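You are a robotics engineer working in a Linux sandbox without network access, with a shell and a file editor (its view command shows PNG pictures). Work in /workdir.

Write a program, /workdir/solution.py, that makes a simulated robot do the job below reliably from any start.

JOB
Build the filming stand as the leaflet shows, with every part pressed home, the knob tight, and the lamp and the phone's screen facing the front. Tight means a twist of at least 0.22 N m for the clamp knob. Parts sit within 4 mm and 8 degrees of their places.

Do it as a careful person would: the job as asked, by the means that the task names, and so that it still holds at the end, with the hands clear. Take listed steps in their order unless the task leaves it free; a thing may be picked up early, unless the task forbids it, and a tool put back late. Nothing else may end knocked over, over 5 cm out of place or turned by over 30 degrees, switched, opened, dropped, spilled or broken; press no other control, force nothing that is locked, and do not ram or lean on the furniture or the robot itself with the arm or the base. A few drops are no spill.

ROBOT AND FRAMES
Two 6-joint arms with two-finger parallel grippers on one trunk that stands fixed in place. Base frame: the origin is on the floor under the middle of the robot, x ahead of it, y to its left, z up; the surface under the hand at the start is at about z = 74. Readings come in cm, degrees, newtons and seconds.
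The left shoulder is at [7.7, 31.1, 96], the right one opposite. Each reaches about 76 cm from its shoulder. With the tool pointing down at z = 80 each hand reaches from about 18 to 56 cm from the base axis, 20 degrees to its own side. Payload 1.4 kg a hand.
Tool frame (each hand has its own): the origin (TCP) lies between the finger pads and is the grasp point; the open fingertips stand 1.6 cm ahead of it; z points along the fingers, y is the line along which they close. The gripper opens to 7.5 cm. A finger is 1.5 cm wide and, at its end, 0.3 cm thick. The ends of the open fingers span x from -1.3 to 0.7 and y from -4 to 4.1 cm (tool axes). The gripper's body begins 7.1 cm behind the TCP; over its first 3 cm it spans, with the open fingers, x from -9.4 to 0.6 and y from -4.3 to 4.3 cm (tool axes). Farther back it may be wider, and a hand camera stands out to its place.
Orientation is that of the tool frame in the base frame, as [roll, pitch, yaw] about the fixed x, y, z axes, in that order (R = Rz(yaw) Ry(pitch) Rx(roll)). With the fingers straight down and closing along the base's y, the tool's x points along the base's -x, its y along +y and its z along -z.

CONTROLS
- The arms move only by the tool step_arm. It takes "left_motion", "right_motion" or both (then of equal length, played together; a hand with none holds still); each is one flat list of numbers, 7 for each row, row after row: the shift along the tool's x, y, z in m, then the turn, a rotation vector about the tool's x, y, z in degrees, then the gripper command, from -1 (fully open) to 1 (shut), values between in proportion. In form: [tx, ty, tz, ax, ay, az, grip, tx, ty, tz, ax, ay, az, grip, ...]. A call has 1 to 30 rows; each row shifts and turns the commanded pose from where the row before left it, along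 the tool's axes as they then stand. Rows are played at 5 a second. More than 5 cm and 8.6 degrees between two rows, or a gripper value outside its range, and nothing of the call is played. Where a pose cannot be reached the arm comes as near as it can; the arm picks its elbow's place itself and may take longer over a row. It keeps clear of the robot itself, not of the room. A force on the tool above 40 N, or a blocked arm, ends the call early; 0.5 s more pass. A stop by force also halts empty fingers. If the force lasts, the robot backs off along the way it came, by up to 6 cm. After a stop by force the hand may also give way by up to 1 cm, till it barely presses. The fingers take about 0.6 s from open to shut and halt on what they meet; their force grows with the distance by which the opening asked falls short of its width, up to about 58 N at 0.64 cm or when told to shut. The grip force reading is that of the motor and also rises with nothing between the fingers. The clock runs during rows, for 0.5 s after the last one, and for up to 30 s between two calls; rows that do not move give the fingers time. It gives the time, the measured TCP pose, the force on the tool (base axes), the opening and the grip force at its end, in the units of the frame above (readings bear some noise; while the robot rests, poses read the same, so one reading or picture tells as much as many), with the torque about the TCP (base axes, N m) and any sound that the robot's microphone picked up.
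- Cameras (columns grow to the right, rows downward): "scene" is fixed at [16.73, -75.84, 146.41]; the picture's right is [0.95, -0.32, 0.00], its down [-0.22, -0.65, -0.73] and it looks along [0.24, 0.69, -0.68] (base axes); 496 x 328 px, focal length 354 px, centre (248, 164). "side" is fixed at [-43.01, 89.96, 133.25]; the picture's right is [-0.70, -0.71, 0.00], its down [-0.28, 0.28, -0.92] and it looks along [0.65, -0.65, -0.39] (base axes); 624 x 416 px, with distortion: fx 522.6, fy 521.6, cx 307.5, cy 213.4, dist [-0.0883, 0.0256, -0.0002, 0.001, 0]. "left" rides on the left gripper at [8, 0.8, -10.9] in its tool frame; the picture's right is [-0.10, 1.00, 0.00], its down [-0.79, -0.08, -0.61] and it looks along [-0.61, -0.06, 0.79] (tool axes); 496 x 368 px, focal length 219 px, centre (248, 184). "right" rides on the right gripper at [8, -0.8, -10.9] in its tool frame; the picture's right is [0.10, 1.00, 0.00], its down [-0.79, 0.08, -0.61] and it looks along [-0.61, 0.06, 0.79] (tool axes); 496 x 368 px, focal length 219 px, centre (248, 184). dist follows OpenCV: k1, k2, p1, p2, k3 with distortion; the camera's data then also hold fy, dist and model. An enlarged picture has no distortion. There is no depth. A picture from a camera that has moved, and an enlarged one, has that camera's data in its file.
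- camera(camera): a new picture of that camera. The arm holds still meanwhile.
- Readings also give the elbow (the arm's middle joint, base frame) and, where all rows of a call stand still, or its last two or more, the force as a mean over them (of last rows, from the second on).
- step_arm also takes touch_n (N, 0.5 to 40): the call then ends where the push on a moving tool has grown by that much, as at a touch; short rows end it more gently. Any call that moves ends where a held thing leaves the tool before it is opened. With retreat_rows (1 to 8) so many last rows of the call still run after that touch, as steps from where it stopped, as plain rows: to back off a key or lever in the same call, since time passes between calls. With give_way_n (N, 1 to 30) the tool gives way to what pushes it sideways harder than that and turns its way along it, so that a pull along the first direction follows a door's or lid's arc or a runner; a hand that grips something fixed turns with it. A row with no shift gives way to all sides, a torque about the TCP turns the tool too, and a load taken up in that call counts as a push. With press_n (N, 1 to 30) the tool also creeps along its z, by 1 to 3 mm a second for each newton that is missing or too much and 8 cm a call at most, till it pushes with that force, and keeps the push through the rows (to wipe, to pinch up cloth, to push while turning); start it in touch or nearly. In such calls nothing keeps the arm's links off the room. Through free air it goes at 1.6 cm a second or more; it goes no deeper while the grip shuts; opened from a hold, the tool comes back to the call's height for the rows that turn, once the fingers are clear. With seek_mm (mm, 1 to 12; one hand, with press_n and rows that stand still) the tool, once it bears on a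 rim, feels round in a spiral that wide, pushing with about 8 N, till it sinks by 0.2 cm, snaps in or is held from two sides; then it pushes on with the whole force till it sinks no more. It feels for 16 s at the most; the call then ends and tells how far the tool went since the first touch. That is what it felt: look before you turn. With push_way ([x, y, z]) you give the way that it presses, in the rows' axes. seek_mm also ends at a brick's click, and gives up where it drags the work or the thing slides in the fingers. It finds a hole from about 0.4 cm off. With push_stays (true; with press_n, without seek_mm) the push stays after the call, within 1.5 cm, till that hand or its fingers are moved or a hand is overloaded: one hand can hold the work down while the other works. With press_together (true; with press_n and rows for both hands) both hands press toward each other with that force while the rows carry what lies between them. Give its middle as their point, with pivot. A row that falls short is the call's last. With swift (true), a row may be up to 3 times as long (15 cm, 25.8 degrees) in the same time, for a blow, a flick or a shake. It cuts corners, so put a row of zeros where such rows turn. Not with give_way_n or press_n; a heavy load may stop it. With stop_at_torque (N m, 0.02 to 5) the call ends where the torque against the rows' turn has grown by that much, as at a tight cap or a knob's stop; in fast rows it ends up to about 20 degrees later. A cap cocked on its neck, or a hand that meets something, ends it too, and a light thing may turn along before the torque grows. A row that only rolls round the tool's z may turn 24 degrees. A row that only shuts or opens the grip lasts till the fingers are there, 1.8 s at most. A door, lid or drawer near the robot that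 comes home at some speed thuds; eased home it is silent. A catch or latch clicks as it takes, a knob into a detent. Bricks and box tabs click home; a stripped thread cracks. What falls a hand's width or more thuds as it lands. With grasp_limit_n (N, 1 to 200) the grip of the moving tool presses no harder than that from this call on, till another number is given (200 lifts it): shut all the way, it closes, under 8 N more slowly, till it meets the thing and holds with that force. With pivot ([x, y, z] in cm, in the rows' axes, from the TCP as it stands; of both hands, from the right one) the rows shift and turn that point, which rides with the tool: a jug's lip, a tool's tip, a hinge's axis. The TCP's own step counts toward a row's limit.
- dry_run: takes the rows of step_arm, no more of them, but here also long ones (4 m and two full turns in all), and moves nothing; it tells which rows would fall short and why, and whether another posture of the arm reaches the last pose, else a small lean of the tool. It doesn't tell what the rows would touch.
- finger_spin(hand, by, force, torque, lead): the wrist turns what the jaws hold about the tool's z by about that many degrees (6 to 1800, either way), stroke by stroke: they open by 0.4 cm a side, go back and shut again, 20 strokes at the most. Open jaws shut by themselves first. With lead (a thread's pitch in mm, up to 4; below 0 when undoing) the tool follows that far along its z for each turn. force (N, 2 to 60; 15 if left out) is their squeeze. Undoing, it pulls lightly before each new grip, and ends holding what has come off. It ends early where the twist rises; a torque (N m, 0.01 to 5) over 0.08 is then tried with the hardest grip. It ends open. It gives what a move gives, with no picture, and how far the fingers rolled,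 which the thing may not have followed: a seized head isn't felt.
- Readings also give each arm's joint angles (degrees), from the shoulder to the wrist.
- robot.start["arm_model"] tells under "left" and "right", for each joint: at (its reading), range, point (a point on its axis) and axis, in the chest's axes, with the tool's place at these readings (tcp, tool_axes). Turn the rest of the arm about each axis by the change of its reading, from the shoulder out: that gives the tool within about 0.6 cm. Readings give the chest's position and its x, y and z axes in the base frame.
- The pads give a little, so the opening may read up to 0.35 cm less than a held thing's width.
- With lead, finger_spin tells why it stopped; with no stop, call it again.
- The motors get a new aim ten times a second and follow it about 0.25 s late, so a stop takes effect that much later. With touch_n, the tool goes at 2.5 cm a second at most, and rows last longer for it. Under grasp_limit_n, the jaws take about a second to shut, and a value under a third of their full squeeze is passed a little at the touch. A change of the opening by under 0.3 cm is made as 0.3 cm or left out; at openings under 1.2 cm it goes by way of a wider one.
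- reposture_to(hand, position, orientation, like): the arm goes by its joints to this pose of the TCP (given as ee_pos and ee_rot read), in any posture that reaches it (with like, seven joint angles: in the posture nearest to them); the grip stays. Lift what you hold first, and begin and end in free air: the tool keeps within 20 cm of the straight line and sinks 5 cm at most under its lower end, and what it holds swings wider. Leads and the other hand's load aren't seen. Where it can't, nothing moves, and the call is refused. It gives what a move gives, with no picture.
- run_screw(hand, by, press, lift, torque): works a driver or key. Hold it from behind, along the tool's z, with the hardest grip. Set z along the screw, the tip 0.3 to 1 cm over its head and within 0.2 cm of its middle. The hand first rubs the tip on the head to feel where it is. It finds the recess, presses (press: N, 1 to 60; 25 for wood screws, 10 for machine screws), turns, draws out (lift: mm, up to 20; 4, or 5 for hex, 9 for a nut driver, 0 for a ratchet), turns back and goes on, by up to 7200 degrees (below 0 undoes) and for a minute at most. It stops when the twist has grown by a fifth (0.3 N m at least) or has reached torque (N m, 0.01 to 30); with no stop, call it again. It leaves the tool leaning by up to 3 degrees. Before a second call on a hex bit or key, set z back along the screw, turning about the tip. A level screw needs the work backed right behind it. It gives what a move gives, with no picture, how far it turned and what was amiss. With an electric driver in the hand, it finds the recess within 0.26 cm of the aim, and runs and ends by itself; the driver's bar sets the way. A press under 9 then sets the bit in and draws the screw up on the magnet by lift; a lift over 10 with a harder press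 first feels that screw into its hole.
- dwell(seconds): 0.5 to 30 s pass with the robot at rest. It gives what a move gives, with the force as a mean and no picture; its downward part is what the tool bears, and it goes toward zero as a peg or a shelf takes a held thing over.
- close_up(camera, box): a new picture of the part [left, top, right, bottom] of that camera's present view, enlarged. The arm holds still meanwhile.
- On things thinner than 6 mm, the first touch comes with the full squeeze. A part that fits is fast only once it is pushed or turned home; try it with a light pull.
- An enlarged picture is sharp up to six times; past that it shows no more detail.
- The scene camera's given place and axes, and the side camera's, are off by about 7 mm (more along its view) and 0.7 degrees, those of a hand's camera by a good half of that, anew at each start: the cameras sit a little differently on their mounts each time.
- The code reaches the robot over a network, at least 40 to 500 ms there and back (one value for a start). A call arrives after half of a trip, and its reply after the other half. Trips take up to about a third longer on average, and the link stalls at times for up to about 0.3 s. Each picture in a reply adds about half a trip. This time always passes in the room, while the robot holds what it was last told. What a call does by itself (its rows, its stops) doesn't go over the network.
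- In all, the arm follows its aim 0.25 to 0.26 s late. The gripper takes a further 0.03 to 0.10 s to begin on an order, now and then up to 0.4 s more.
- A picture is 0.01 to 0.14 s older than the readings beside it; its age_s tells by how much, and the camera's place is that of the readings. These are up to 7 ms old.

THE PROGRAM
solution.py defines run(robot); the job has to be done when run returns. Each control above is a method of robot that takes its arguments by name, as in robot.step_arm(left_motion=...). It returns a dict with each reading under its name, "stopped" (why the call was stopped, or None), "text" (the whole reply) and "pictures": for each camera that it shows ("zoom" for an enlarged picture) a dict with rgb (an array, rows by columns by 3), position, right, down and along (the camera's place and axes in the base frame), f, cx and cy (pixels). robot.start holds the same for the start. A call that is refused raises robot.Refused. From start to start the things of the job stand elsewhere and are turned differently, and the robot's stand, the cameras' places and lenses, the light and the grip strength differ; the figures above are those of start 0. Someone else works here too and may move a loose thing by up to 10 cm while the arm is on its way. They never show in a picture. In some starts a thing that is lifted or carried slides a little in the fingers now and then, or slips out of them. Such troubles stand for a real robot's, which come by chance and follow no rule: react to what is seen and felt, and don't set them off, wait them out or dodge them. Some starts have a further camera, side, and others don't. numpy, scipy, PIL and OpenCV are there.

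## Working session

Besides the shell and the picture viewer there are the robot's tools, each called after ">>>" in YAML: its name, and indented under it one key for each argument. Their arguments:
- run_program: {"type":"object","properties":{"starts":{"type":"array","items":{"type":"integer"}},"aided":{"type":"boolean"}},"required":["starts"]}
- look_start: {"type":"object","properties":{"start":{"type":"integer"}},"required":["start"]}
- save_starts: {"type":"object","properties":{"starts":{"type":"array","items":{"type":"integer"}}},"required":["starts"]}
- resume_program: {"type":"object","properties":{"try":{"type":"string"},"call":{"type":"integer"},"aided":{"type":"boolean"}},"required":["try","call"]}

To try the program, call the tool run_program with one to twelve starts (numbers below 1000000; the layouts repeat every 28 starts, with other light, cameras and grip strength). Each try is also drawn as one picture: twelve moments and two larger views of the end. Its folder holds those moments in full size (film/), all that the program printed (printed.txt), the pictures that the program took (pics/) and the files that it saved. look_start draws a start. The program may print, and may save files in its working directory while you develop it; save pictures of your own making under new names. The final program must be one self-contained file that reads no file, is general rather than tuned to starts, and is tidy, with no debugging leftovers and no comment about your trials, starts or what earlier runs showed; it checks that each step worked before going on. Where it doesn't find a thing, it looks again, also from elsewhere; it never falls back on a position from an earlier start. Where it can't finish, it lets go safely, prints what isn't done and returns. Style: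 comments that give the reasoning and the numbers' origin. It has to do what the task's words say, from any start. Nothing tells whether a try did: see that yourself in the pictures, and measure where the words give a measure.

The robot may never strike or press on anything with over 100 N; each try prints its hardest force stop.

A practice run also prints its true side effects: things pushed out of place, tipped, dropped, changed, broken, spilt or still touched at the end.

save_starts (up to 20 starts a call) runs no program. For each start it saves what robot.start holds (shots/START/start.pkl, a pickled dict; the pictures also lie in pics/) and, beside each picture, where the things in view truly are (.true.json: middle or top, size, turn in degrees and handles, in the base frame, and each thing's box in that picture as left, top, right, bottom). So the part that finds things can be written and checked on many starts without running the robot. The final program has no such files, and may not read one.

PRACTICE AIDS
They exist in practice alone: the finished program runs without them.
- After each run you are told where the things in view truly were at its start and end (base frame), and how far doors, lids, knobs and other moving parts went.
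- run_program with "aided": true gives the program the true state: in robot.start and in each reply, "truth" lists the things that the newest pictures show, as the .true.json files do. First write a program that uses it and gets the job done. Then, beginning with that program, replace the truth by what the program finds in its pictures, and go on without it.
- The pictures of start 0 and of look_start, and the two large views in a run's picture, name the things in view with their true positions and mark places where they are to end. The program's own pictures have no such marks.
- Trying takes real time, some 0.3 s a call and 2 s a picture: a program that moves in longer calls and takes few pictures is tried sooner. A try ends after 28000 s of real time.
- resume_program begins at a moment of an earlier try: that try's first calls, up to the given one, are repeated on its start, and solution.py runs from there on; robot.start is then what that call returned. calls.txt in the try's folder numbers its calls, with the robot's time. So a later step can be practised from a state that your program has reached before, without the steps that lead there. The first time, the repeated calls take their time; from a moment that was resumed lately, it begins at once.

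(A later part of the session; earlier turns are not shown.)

>>> run_program:
  starts: [12,19,7]
  aided: true

```text
start 12: the program ran to its end; ended at 466 s after 298 calls; force stops 0; side effects: none; picture: runs/008_start12/film.png
truly, at the start (base frame, cm): stand base middle [52.1, 2.2, 76.3], turned -87.0 degrees; spacer sleeve middle [32.8, 18.2, 75.5], turned -154.0 degrees; short stand arm middle [55.4, 25.4, 75.6], turned 114.0 degrees; spacer sleeve middle [42.2, 43.1, 75.5], turned 119.0 degrees; long stand arm middle [46.9, 31.4, 75.6], turned -87.0 degrees; spacer sleeve middle [25.8, 24.6, 75.5], turned -62.0 degrees; medium stand arm middle [27.2, -2.9, 75.6], turned 23.0 degrees; phone middle [48.4, -12.1, 78.6], turned -177.0 degrees; shutter remote middle [32.4, -35.9, 75.4], turned 6.0 degrees; square column middle [31.4, -23.1, 75.9], turned 8.0 degrees; clamp knob middle [31.4, -13.9, 75.6], turned 3.0 degrees; microphone middle [34.9, -42.1, 75.1], turned 101.0 degrees; foam windscreen middle [27.5, -31.5, 76.1], turned 10.0 degrees; video lamp middle [48.3, -32.1, 78.7], turned -87.0 degrees; phone cradle middle [48.5, -15.9, 77.1], turned 3.0 degrees; work board middle [41.6, 3.6, 74.3], turned -87.0 degrees
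truly, at the end (base frame, cm): stand base middle [52.1, 2.2, 76.3], turned -87.0 degrees; spacer sleeve middle [32.8, 18.2, 75.5], turned -154.0 degrees; short stand arm middle [55.4, 25.4, 75.6], turned 114.0 degrees; spacer sleeve middle [42.2, 43.1, 75.5], turned 119.0 degrees; long stand arm middle [46.9, 31.4, 75.6], turned -87.0 degrees; spacer sleeve middle [25.8, 24.6, 75.5], turned -62.0 degrees; medium stand arm middle [27.2, -2.9, 75.6], turned 23.0 degrees; phone middle [48.4, -12.1, 78.6], turned -177.0 degrees; shutter remote middle [32.4, -35.9, 75.4], turned 6.0 degrees; square column middle [31.4, -23.1, 75.9], turned 8.0 degrees; clamp knob middle [31.4, -13.9, 75.6], turned 3.0 degrees; microphone middle [34.9, -42.1, 75.1], turned 101.0 degrees; foam windscreen middle [27.5, -31.5, 76.1], turned 10.0 degrees; video lamp middle [48.3, -32.1, 78.7], turned -87.0 degrees; phone cradle middle [48.5, -15.9, 77.1], turned 3.0 degrees; parts block middle [48.1, -29.1, 75.7], turned -87.0 degrees

start 19: the program ran to its end; ended at 522 s after 304 calls; force stops 0; side effects: none; picture: runs/008_start19/film.png
truly, at the start (base frame, cm): stand base middle [28.6, -8.3, 76.3], turned -177.0 degrees; spacer sleeve middle [38.7, 7.7, 75.5], turned 104.0 degrees; short stand arm middle [25.3, 5.7, 75.6], turned 64.0 degrees; spacer sleeve middle [24.1, 14.5, 75.5], turned -88.0 degrees; long stand arm middle [43.4, 30.3, 75.6], turned -164.0 degrees; spacer sleeve middle [28.2, 27.9, 75.5], turned 39.0 degrees; medium stand arm middle [32.9, 18.6, 75.6], turned 168.0 degrees; phone middle [41.3, -21.5, 78.6], turned -180.0 degrees; shutter remote middle [21.4, -37.0, 75.4], turned -62.0 degrees; square column middle [36.1, -30.6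, 75.9], turned 174.0 degrees; clamp knob middle [24.8, -20.9, 75.6], turned -156.0 degrees; microphone middle [46.7, -13.9, 75.7], turned 47.0 degrees; foam windscreen middle [21.3, -29.6, 76.1], turned 69.0 degrees; video lamp middle [43.0, -52.0, 75.1], turned -157.0 degrees; phone cradle middle [52.7, -32.6, 75.5], turned -87.0 degrees; work board middle [35.3, -5.5, 74.3], turned -90.0 degrees
truly, at the end (base frame, cm): stand base middle [28.6, -8.3, 76.3], turned -177.0 degrees; spacer sleeve middle [38.7, 7.7, 75.5], turned 104.0 degrees; short stand arm middle [25.3, 5.7, 75.6], turned 64.0 degrees; spacer sleeve middle [24.1, 14.5, 75.5], turned -88.0 degrees; long stand arm middle [43.4, 30.3, 75.6], turned -164.0 degrees; spacer sleeve middle [28.2, 27.9, 75.5], turned 39.0 degrees; medium stand arm middle [32.9, 18.6, 75.6], turned 168.0 degrees; phone middle [41.3, -21.5, 78.6], turned -180.0 degrees; shutter remote middle [21.4, -37.0, 75.4], turned -62.0 degrees; square column middle [36.1, -30.6, 75.9], turned 174.0 degrees; clamp knob middle [24.8, -20.9, 75.6], turned -156.0 degrees; microphone middle [46.7, -13.9, 75.7], turned 47.0 degrees; foam windscreen middle [21.3, -29.6, 76.1], turned 69.0 degrees; video lamp middle [43.0, -52.0, 75.1], turned -157.0 degrees; phone cradle middle [52.7, -32.6, 75.5], turned -87.0 degrees; parts block middle [40.4, -38.5, 75.7], turned -90.0 degrees

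start 7: the program ran to its end; ended at 393 s after 298 calls; force stops 1, the hardest at 73 N; side effects: rig rest tipped; picture: runs/008_start7/film.png
truly, at the start (base frame, cm): stand base middle [35.5, 3.3, 76.3], turned -88.0 degrees; spacer sleeve middle [31.8, 41.6, 75.5], turned 15.0 degrees; short stand arm middle [54.9, 30.7, 75.4], turned 179.0 degrees; spacer sleeve middle [22.4, 3.0, 75.5], turned 106.0 degrees; long stand arm middle [42.9, 26.0, 75.6], turned -119.0 degrees; spacer sleeve middle [20.2, 40.6, 75.5], turned 51.0 degrees; medium stand arm middle [23.7, 12.1, 75.6], turned 14.0 degrees; phone middle [42.0, -12.5, 78.6], turned -178.0 degrees; shutter remote middle [20.1, -30.5, 75.4], turned -45.0 degrees; square column middle [50.2, -3.6, 75.9], turned -73.0 degrees; clamp knob middle [28.9, -13.2, 75.6], turned -134.0 degrees; microphone middle [50.1, -36.4, 75.7], turned 175.0 degrees; foam windscreen middle [32.8, -47.6, 75.5], turned 96.0 degrees; video lamp middle [43.9, -40.4, 75.4], turned 179.0 degrees; phone cradle middle [19.7, -8.8, 75.5], turned 79.0 degrees; phone block middle [42.1, -14.5, 75.7], turned -88.0 degrees
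truly, at the end (base frame, cm): stand base middle [35.5, 3.2, 76.3], turned -88.0 degrees; spacer sleeve middle [31.7, 41.6, 75.5], turned 15.0 degrees; short stand arm middle [54.9, 30.7, 75.4], turned 179.0 degrees; spacer sleeve middle [23.3, -2.3, 75.5], turned 131.0 degrees; long stand arm middle [42.9, 25.9, 75.6], turned -119.0 degrees; spacer sleeve middle [20.2, 40.6, 75.5], turned 51.0 degrees; medium stand arm middle [26.4, -9.0, 75.6], turned -1.0 degrees; phone middle [41.8, -6.8, 76.6], turned 180.0 degrees; shutter remote middle [20.1, -30.5, 75.4], turned -45.0 degrees; square column middle [50.4, -3.6, 75.9], turned -71.0 degrees; clamp knob middle [29.3, -13.8, 75.6], turned -126.0 degrees; microphone middle [50.1, -36.4, 75.7], turned 175.0 degrees; foam windscreen middle [32.8, -47.6, 75.5], turned 96.0 degrees; video lamp middle [43.9, -40.4, 75.4], turned 179.0 degrees; phone cradle middle [20.0, -11.9, 75.5], turned 74.0 degrees; phone block middle [41.8, -9.9, 78.1], turned -90.0 degrees
```

```bash
cd /workdir; ls; ls dev src runs; wc -l src/*.py dev/*.py
```

```text
dev
pics
py
runs
shots
solution.py
src
start0
tl.py
v
dev:
__pycache__
dbg.py
dimfit.py
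fitdims.py
gt.py
k0.py
loc.pkl
mont.py
parts0.py

runs:
003_start0
004_start0
005_start0
005_start1
005_start2
006_start15
006_start2
006_start4
007_start6
008_start12
008_start19
008_start7

src:
a_geom.py
b_vision.py
  199 src/a_geom.py
  189 src/b_vision.py
   18 dev/dbg.py
   46 dev/dimfit.py
   31 dev/fitdims.py
   31 dev/gt.py
   86 dev/k0.py
   12 dev/mont.py
   30 dev/parts0.py
  642 total
```

```bash
cd /workdir; cat src/a_geom.py; cat src/b_vision.py
```

```text
import itertools
import math

import cv2
import numpy as np
from scipy.spatial import ConvexHull

cv2.setNumThreads(1)

# --------------------------------------------------------------------------------------
# Rigid motions. Lengths are in cm, angles in degrees unless a name says otherwise.
# --------------------------------------------------------------------------------------
X, Y, Z = np.eye(3)


def unit(v):
    return v / np.maximum(np.linalg.norm(v, axis=-1, keepdims=True), 1e-12)


def norm(v):
    return float(np.linalg.norm(v))


def rot(vector):
    """Rotation matrix of a rotation vector in radians."""
    return cv2.Rodrigues(np.asarray(vector, float))[0]


def rotvec(R):
    """Rotation vector (radians) of a matrix; exact for small angles too."""
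    skew = np.array([R[2, 1] - R[1, 2], R[0, 2] - R[2, 0], R[1, 0] - R[0, 1]]) / 2
    if norm(skew) < 1e-3 and np.trace(R) > 0:
        return skew
    return cv2.Rodrigues(np.ascontiguousarray(R, float))[0].ravel()


def pose(R=np.eye(3), p=(0, 0, 0)):
    T = np.eye(4)
    T[:3, :3], T[:3, 3] = R, p
    return T


def shift(x=0.0, y=0.0, z=0.0):
    return pose(p=(x, y, z))


def turn(axis, degrees):
    return pose(rot(np.asarray(axis, float) * math.radians(degrees)))


def inv(T):
    return pose(T[:3, :3].T, -T[:3, :3].T @ T[:3, 3])


def apply(T, points):
    return np.asarray(points) @ T[:3, :3].T + T[:3, 3]


def nudge(T, twist):
    """T shifted by twist[:3] and turned about its own origin by twist[3:] (outer axes, radians)."""
    return pose(rot(twist[3:]) @ T[:3, :3], T[:3, 3] + twist[:3])


def between(A, B):
    """The twist for which nudge(A, twist) is B."""
    return np.r_[B[:3, 3] - A[:3, 3], rotvec(B[:3, :3] @ A[:3, :3].T)]


def apart(A, B):
    """Distance and angle between two poses."""
    twist = between(A, B)
    return norm(twist[:3]), math.degrees(norm(twist[3:]))


def heading(v):
    return math.degrees(math.atan2(v[1], v[0]))


def cross(a, b):
    return a[..., [1, 2, 0]] * b[..., [2, 0, 1]] - a[..., [2, 0, 1]] * b[..., [1, 2, 0]]


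def spread(*sigmas):
    """Covariance of a twist from three sigmas in cm and three in degrees."""
    return np.diag(np.r_[sigmas[:3], np.radians(sigmas[3:])] ** 2)


# --------------------------------------------------------------------------------------
# Shapes: unions of convex solids, with points along their edges to match in pictures.
# --------------------------------------------------------------------------------------
class Solid:
    """The convex hull of some corners, with a colour and the radius of its rounded edges."""

    def __init__(self, corners, colour, radius=0.0):
        self.corners, self.colour, self.radius = np.asarray(corners, float), colour, radius
        hull = ConvexHull(self.corners)
        self.planes = hull.equations[np.unique(hull.equations.round(4) + 0.0, axis=0, return_index=True)[1]]
        self.edges, self.triangles = [], list(zip(self.corners[hull.simplices], hull.equations[:, :3]))
        for i, (facet, others) in enumerate(zip(hull.simplices, hull.neighbors)):
            for k, j in enumerate(others):
                n1, n2 = hull.equations[i, :3], hull.equations[j, :3]
                if i < j and n1 @ n2 < 0.9995:
                    self.edges.append((*self.corners[np.delete(facet, k)], n1, n2))


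def box(wide, deep, z0, z1, colour, at=(0, 0), radius=0.0):
    return [Solid([(at[0] + i * wide / 2, at[1] + j * deep / 2, z)
                   for i in (-1, 1) for j in (-1, 1) for z in (z0, z1)], colour, radius)]


def walls(outer, inner, z0, z1, colour, at=(0, 0)):
    """Four mitred walls round a rectangular hole."""
    ring = [(-1, -1), (1, -1), (1, 1), (-1, 1), (-1, -1)]
    return [Solid([(at[0] + i * w / 2, at[1] + j * d / 2, z) for i, j in pair for w, d in (outer, inner)
                   for z in (z0, z1)], colour) for pair in zip(ring, ring[1:])]


def lathe(profile, colour, at=(0, 0), sides=24):
    """A convex body of revolution from (radius, height) pairs."""
    angles = (np.arange(sides) + 0.5) * 2 * math.pi / sides
    return [Solid([(at[0] + r * math.cos(a), at[1] + r * math.sin(a), z) for r, z in profile for a in angles], colour)]


class Shape:
    def __init__(self, solids, step=0.12):
        self.solids, self.step = solids, step
        self.planes = np.vstack([s.planes for s in solids])
        self.first = np.cumsum([0] + [len(s.planes) for s in solids[:-1]])
        self.corners = np.vstack([s.corners for s in solids])
        self.low, self.high = self.corners.min(0), self.corners.max(0)
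        self.middle = (self.low + self.high) / 2
        self.reach = float(np.linalg.norm(self.corners - self.middle, axis=1).max())
        self._sample_edges()

    def depths(self, points):
        """Signed distance (a lower bound outside) of each point to each solid."""
        return np.maximum.reduceat(points @ self.planes[:, :3].T + self.planes[:, 3], self.first, axis=-1)

    def distance(self, points):
        return self.depths(points).min(-1)

    def _sample_edges(self):
        rows = []
        for index, solid in enumerate(self.solids):
            for a, b, n1, n2 in solid.edges:
                length = norm(b - a)
                margin = min(solid.radius + 0.3 * self.step, length / 2)
                count = max(1, round((length - 2 * margin) / self.step))
                for t in margin + (np.arange(count) + 0.5) / count * (length - 2 * margin):
                    rows.append(np.r_[a + (b - a) * t / length, (b - a) / length, n1, n2, solid.radius, index])
        rows = np.array(rows)
        # An edge of one solid is an edge of the whole only where the material round it
        # is neither all solid nor a flat face of one colour.
        point, along, n1 = rows[:, :3], rows[:, 3:6], rows[:, 6:9]
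        angles = (np.arange(16) + 0.37) * math.pi / 8
        ring = point[:, None] + 0.012 * (np.cos(angles)[:, None] * n1[:, None]
                                         + np.sin(angles)[:, None] * cross(along, n1)[:, None])
        inside = self.depths(ring) < 0
        filled = inside.any(2).sum(1)
        own = inside[np.arange(len(rows)), :, rows[:, 13].astype(int)].sum(1)
        colours = np.array([s.colour for s in self.solids])
        mixed = (inside.any(1) & (colours[None] != colours[rows[:, 13].astype(int), None])).any(1)
        rows = rows[(filled < 16) & ((filled != 8) | (own == filled) | mixed)]
        joined = (self.depths(rows[:, :3]) < 0.005).sum(1) > 1
        # Where solids meet, the edge is sharp and its own two faces say nothing of what is seen.
        rows[joined, 12] = 0
        self.point, self.along, self.n1, self.n2 = rows[:, :3], rows[:, 3:6], rows[:, 6:9], rows[:, 9:12]
        self.radius, self.joined = rows[:, 12], joined
        self.colour = colours[rows[:, 13].astype(int)]
        self.crease = (self.n1 * self.n2).sum(1) < 0.87

    def hides(self, points, eye, slack=0.03):
        """Which points have this shape between them and the eye (all in the shape's frame)."""
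        ray = eye - points
        length = np.linalg.norm(ray, axis=1, keepdims=True)
        height = points @ self.planes[:, :3].T + self.planes[:, 3]
        slope = (ray / length) @ self.planes[:, :3].T
        slope[np.abs(slope) < 1e-9] = 1e-9
        t = -height / slope
        enter = np.maximum.reduceat(np.where(slope < 0, t, -1e9), self.first, axis=1)
        leave = np.minimum.reduceat(np.where(slope > 0, t, 1e9), self.first, axis=1)
        return (np.minimum(leave, length) - np.maximum(enter, 0) > slack).any(1)

    def outline(self, eye, stride=1):
        """Edge points seen from the eye: places, directions, outward normals of the silhouette, indices."""
        i = np.arange(0, len(self.point), stride)
        sight = eye - self.point[i]
        front1, front2 = (sight * self.n1[i]).sum(1) > 0, (sight * self.n2[i]).sum(1) > 0
        rim = front1 != front2
        keep = rim | (front1 & self.crease[i] & (self.radius[i] < 0.15))
        i, sight, rim = i[keep], sight[keep], rim[keep]
        keep = ~self.hides(self.point[i], eye)
        i, sight, rim = i[keep], sight[keep], rim[keep]
        mean = self.n1[i] + self.n2[i]
        out = unit(cross(self.along[i], sight))
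        out *= np.where((out * mean).sum(1) < 0, -1, 1)[:, None]
        # A rounded edge shows as the silhouette of a cylinder that lies inside the sharp corner.
        points = self.point[i] + self.radius[i, None] * (np.where(rim[:, None], out, unit(mean)) - mean)
        return points, self.along[i], out * (rim & ~self.joined[i])[:, None], i
from a_geom import *

# --------------------------------------------------------------------------------------
# Pictures, and fitting a shape's edges to them.
# --------------------------------------------------------------------------------------
class View:
    """A picture with its pinhole data and the camera's pose."""

    def __init__(self, picture, camera, covers=()):
        self.rgb = picture["rgb"]
        self.f, self.centre = picture["f"], np.array([picture["cx"], picture["cy"]]) - 0.5
        self.size = np.array(self.rgb.shape[1::-1])
        self.camera = camera
        self.covers = list(covers)  # (shape, pose in the camera's frame) of the hand and its load
        self._smooth = {}

    def project(self, points):
        local = apply(inv(self.camera), points)
        return local[..., :2] / np.maximum(local[..., 2:], 0.5) * self.f + self.centre

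    def holds(self, pixels, margin=3):
        return ((pixels > margin) & (pixels < self.size - 1 - margin)).all(-1)

    def smooth(self, sigma):
        if sigma not in self._smooth:
            self._smooth[sigma] = cv2.GaussianBlur(self.rgb.astype(np.float32), (0, 0), sigma)
        return self._smooth[sigma]

    def sample(self, pixels, sigma):
        grid = np.asarray(pixels, np.float32)
        return cv2.remap(self.smooth(sigma), grid[..., 0], grid[..., 1], cv2.INTER_LINEAR,
                         borderMode=cv2.BORDER_REPLICATE)

    def unhidden(self, points, others):
        """Which points lie in the picture and behind neither the hand nor the other things."""
        eye = self.camera[:3, 3]
        seen = self.holds(self.project(points)) & ((points - eye) @ self.camera[:3, 2] > 2)
        for shape, T in [(s, self.camera @ T) for s, T in self.covers] + list(others):
            rays = points[seen] - eye
            middle = apply(T, shape.middle) - eye
            near = np.flatnonzero(seen)[np.linalg.norm(cross(unit(rays), middle), axis=1) < shape.reach]
            if len(near):
                back = inv(T)
                seen[near] = ~shape.hides(apply(back, points[near]), apply(back, eye), 0.1)
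        return seen


class Edges:
    """For the edge points of posed shapes in one view: the picture's edges that lie across them."""

    PEAKS = 5

    def __init__(self, view, items, others, search, gap):
        """search: how far to look to either side (pixels); gap: spacing of the points (pixels)."""
        self.view = view
        eye = view.camera[:3, 3]
        parts = []
        for k, (shape, T) in enumerate(items):
            scale = view.f / max(norm(apply(T, shape.middle) - eye), 5)
            points, along, out, index = shape.outline(apply(inv(T), eye), max(1, round(gap / scale / shape.step)))
            points = apply(T, points)
            seen = view.unhidden(points, list(others) + items[:k] + items[k + 1:])
            dark = np.isin(shape.colour[index], ("black", "dark"))
            parts.append(np.c_[points, along @ T[:3, :3].T, out @ T[:3, :3].T, dark, np.full(len(index), k), index][seen])
        rows = np.vstack(parts)
        pixels = view.project(rows[:, :3])
        tangent = view.project(rows[:, :3] + 0.01 * rows[:, 3:6]) - pixels
        # Edges that run almost along the line of sight are too short to measure.
        keep = np.linalg.norm(tangent, axis=1) * np.linalg.norm(rows[:, :3] - eye, axis=1) > 0.003 * view.f
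        rows, self.pixels, tangent = rows[keep], pixels[keep], unit(tangent[keep])
        self.points, self.item, self.index = rows[:, :3], rows[:, 10].astype(int), rows[:, 11].astype(int)
        self.normal = tangent[:, ::-1] * (1, -1)
        self.count = len(rows)
        if self.count:
            outward = ((view.project(self.points + 0.01 * rows[:, 6:9]) - self.pixels) * self.normal).sum(1)
            self.rim = np.abs(rows[:, 6:9]).sum(1) > 0
            self._find(tangent, np.sign(outward) * rows[:, 9], search, gap)

    def _find(self, tangent, brighter, search, gap):
        pitch = 1 if search <= 30 else 2
        steps = np.arange(-int(search / pitch) - 2, int(search / pitch) + 3) * pitch
        line = self.pixels[:, None] + steps[:, None] * self.normal[:, None]
        sigma = 0.8 * pitch
        # Three parallel lines average the grain away along the edge.
        colours = sum(self.view.sample(line + k * min(gap / 3, 2.5) * tangent[:, None], sigma) for k in (-1, 0, 1)) / 3
        slope = colours[:, 2:] - colours[:, :-2]
        size = np.sqrt((slope ** 2).mean(2))
        left, mid, right = size[:, :-2], size[:, 1:-1], size[:, 2:]
        # An edge counts in full when it stands well above the grain and above 6 % of the brightness.
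        floor = 2.5 * np.percentile(size, 35) + 0.06 * colours[:, 2:-2].mean(2)
        strength = mid ** 2 / (mid ** 2 + floor ** 2) * ((mid > left) & (mid >= right))
        # Sharpening puts a faint fringe beside every strong edge.
        strength *= np.minimum(1, (mid / (0.5 * cv2.dilate(size, np.ones((1, 7), np.uint8))[:, 1:-1] + 1e-6)) ** 2)
        strength *= self.view.holds(line[:, 2:-2], 1)
        # A black part's silhouette is seldom brighter than what lies behind it.
        strength *= np.where(slope[:, 1:-1].sum(2) * brighter[:, None] < 0, 0.4, 1)
        place = steps[2:-2] + pitch * 0.5 * (left - right) / np.minimum(left - 2 * mid + right, -1e-6)
        best = np.argsort(-strength, axis=1)[:, :max(self.PEAKS, int(search / 4))]
        self.strength = np.take_along_axis(strength, best, 1)
        self.offset = np.where(self.strength > 0, np.take_along_axis(place, best, 1), 1e3)

    def jacobian(self, pivot):
        """Pixels that each point moves across its edge for a twist about the pivot."""
        view = self.view
        local = apply(inv(view.camera), self.points)
        across = np.c_[self.normal, -(self.normal * local[:, :2]).sum(1) / local[:, 2]] * (view.f / local[:, 2:])
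        across = across @ view.camera[:3, :3].T
        return np.c_[across, cross(self.points - pivot, across)]


def match(offset, strength, moved, sigma):
    """Weight and residual of the picture edge that best explains each point."""
    residual = offset - moved[:, None]
    weight = strength * np.exp(-0.5 * (residual / sigma[:, None]) ** 2)
    best = weight.argmax(1)[:, None]
    return np.take_along_axis(weight, best, 1)[:, 0], np.take_along_axis(residual, best, 1)[:, 0]


class Fit:
    """A fitted pose, with its covariance, the pictures' share of the information, and its support."""

    def __init__(self, T, cov, information, support, count):
        self.T, self.cov, self.information, self.support, self.count = T, cov, information, support, count


RANDOM = np.random.default_rng(1)


def explore(J, offset, strength, mean, cov, blur):
    """The twist under the prior that puts most points on edges, by sampling ever closer round the best."""
    pick = RANDOM.permutation(len(J))[:260]
    J, offset, strength, blur = J[pick], offset[pick], strength[pick], blur[pick]
    root, precision = np.linalg.cholesky(cov), np.linalg.inv(cov)
    swing = np.linalg.norm(J @ root, axis=1)
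    rows = np.arange(len(J))
    leaders = np.array([np.zeros(6), mean])
    for scale, count, keep in ((1.0, 700, 10), (0.4, 500, 6), (0.15, 300, 1)):
        sigma = np.maximum(0.3 * scale * swing, blur)
        cell = sigma / 1.5
        grid = np.arange(-40, 41)[None, :, None] * cell[:, None, None]
        table = (strength[:, None] * np.exp(-0.5 * ((grid - offset[:, None]) / sigma[:, None, None]) ** 2)).max(2)
        trials = leaders[np.arange(count) % len(leaders)]
        trials[len(leaders):] += scale * RANDOM.standard_normal((count - len(leaders), 6)) @ root.T
        cells = np.clip(np.rint(trials @ J.T / cell), -40, 40).astype(int) + 40
        score = table[rows, cells].mean(1) - 0.004 * (((trials - mean) @ precision) * (trials - mean)).sum(1)
        leaders = trials[np.argsort(-score)[:keep]]
    return leaders[0]


def fit(views, items, T0, cov, others=(), start=None, rounds=3, wide=True):
    """Fit the pose of a rigid group of (shape, pose in the group) to views; prior T0 with covariance cov.

    wide: search the whole prior first; otherwise only descend from the start.
    """
    T = T0 if start is None else start
    precision = np.linalg.inv(cov)
    root = np.linalg.cholesky(cov)
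    extent = max(norm(apply(P, s.middle)) + s.reach for s, P in items)
    doubt = math.sqrt(np.trace(cov[:3, :3])) + 0.6 * extent * math.sqrt(np.trace(cov[3:, 3:]))
    result = Fit(T, cov, np.zeros((6, 6)), 0.0, 0)
    for stage in range(rounds):
        searching = wide and stage == 0
        found = []
        for view in views:
            scale = view.f / max(min(norm(apply(T @ P, s.middle) - view.camera[:3, 3]) for s, P in items), 8)
            search = np.clip(2 * doubt * scale, 8, 90) if searching else np.clip(0.25 * scale, 6, 14)
            edges = Edges(view, [(s, T @ P) for s, P in items], others, search, 4 if scale < 15 else 6)
            if edges.count:
                # The shapes are true to about 0.2 mm, and an edge is found to about 0.7 pixels.
                found.append((edges, np.full(edges.count, math.hypot(0.7, 0.02 * scale))))
        if sum(e.count for e, _ in found) < 8:
            return Fit(T, cov, np.zeros((6, 6)), 0.0, 0)
        J = np.vstack([e.jacobian(T[:3, 3]) for e, _ in found])
        peaks = max(e.offset.shape[1] for e, _ in found)
        offset, strength = (np.vstack([np.pad(getattr(e, name), ((0, 0), (0, peaks - e.offset.shape[1]))) for e, _ in found])
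                            for name in ("offset", "strength"))
        blur = np.concatenate([b for _, b in found])
        mean = between(T, T0)
        twist = explore(J, offset, strength, mean, cov, 1.5 * blur) if searching else np.zeros(6)
        # Neighbouring points share their errors, so many points count as some 40 independent ones.
        share = min(1.0, 40 * len(found) ** 0.5 / len(J))
        for widen in (3, 3, 2, 2, 1.5, 1.5, 1.5) if stage < rounds - 1 else (2, 1.5, 1.5, 1.5, 1.5):
            weight, residual = match(offset, strength, J @ twist, widen * blur)
            weighted = J.T * (share * weight / (0.6 * blur) ** 2)
            information = weighted @ J
            twist = twist + np.linalg.solve(information + precision, weighted @ residual + precision @ (mean - twist))
        T = nudge(T, twist)
        result = Fit(T, np.linalg.inv(information + precision), information, float(weight.mean()), len(J))
    return result
```

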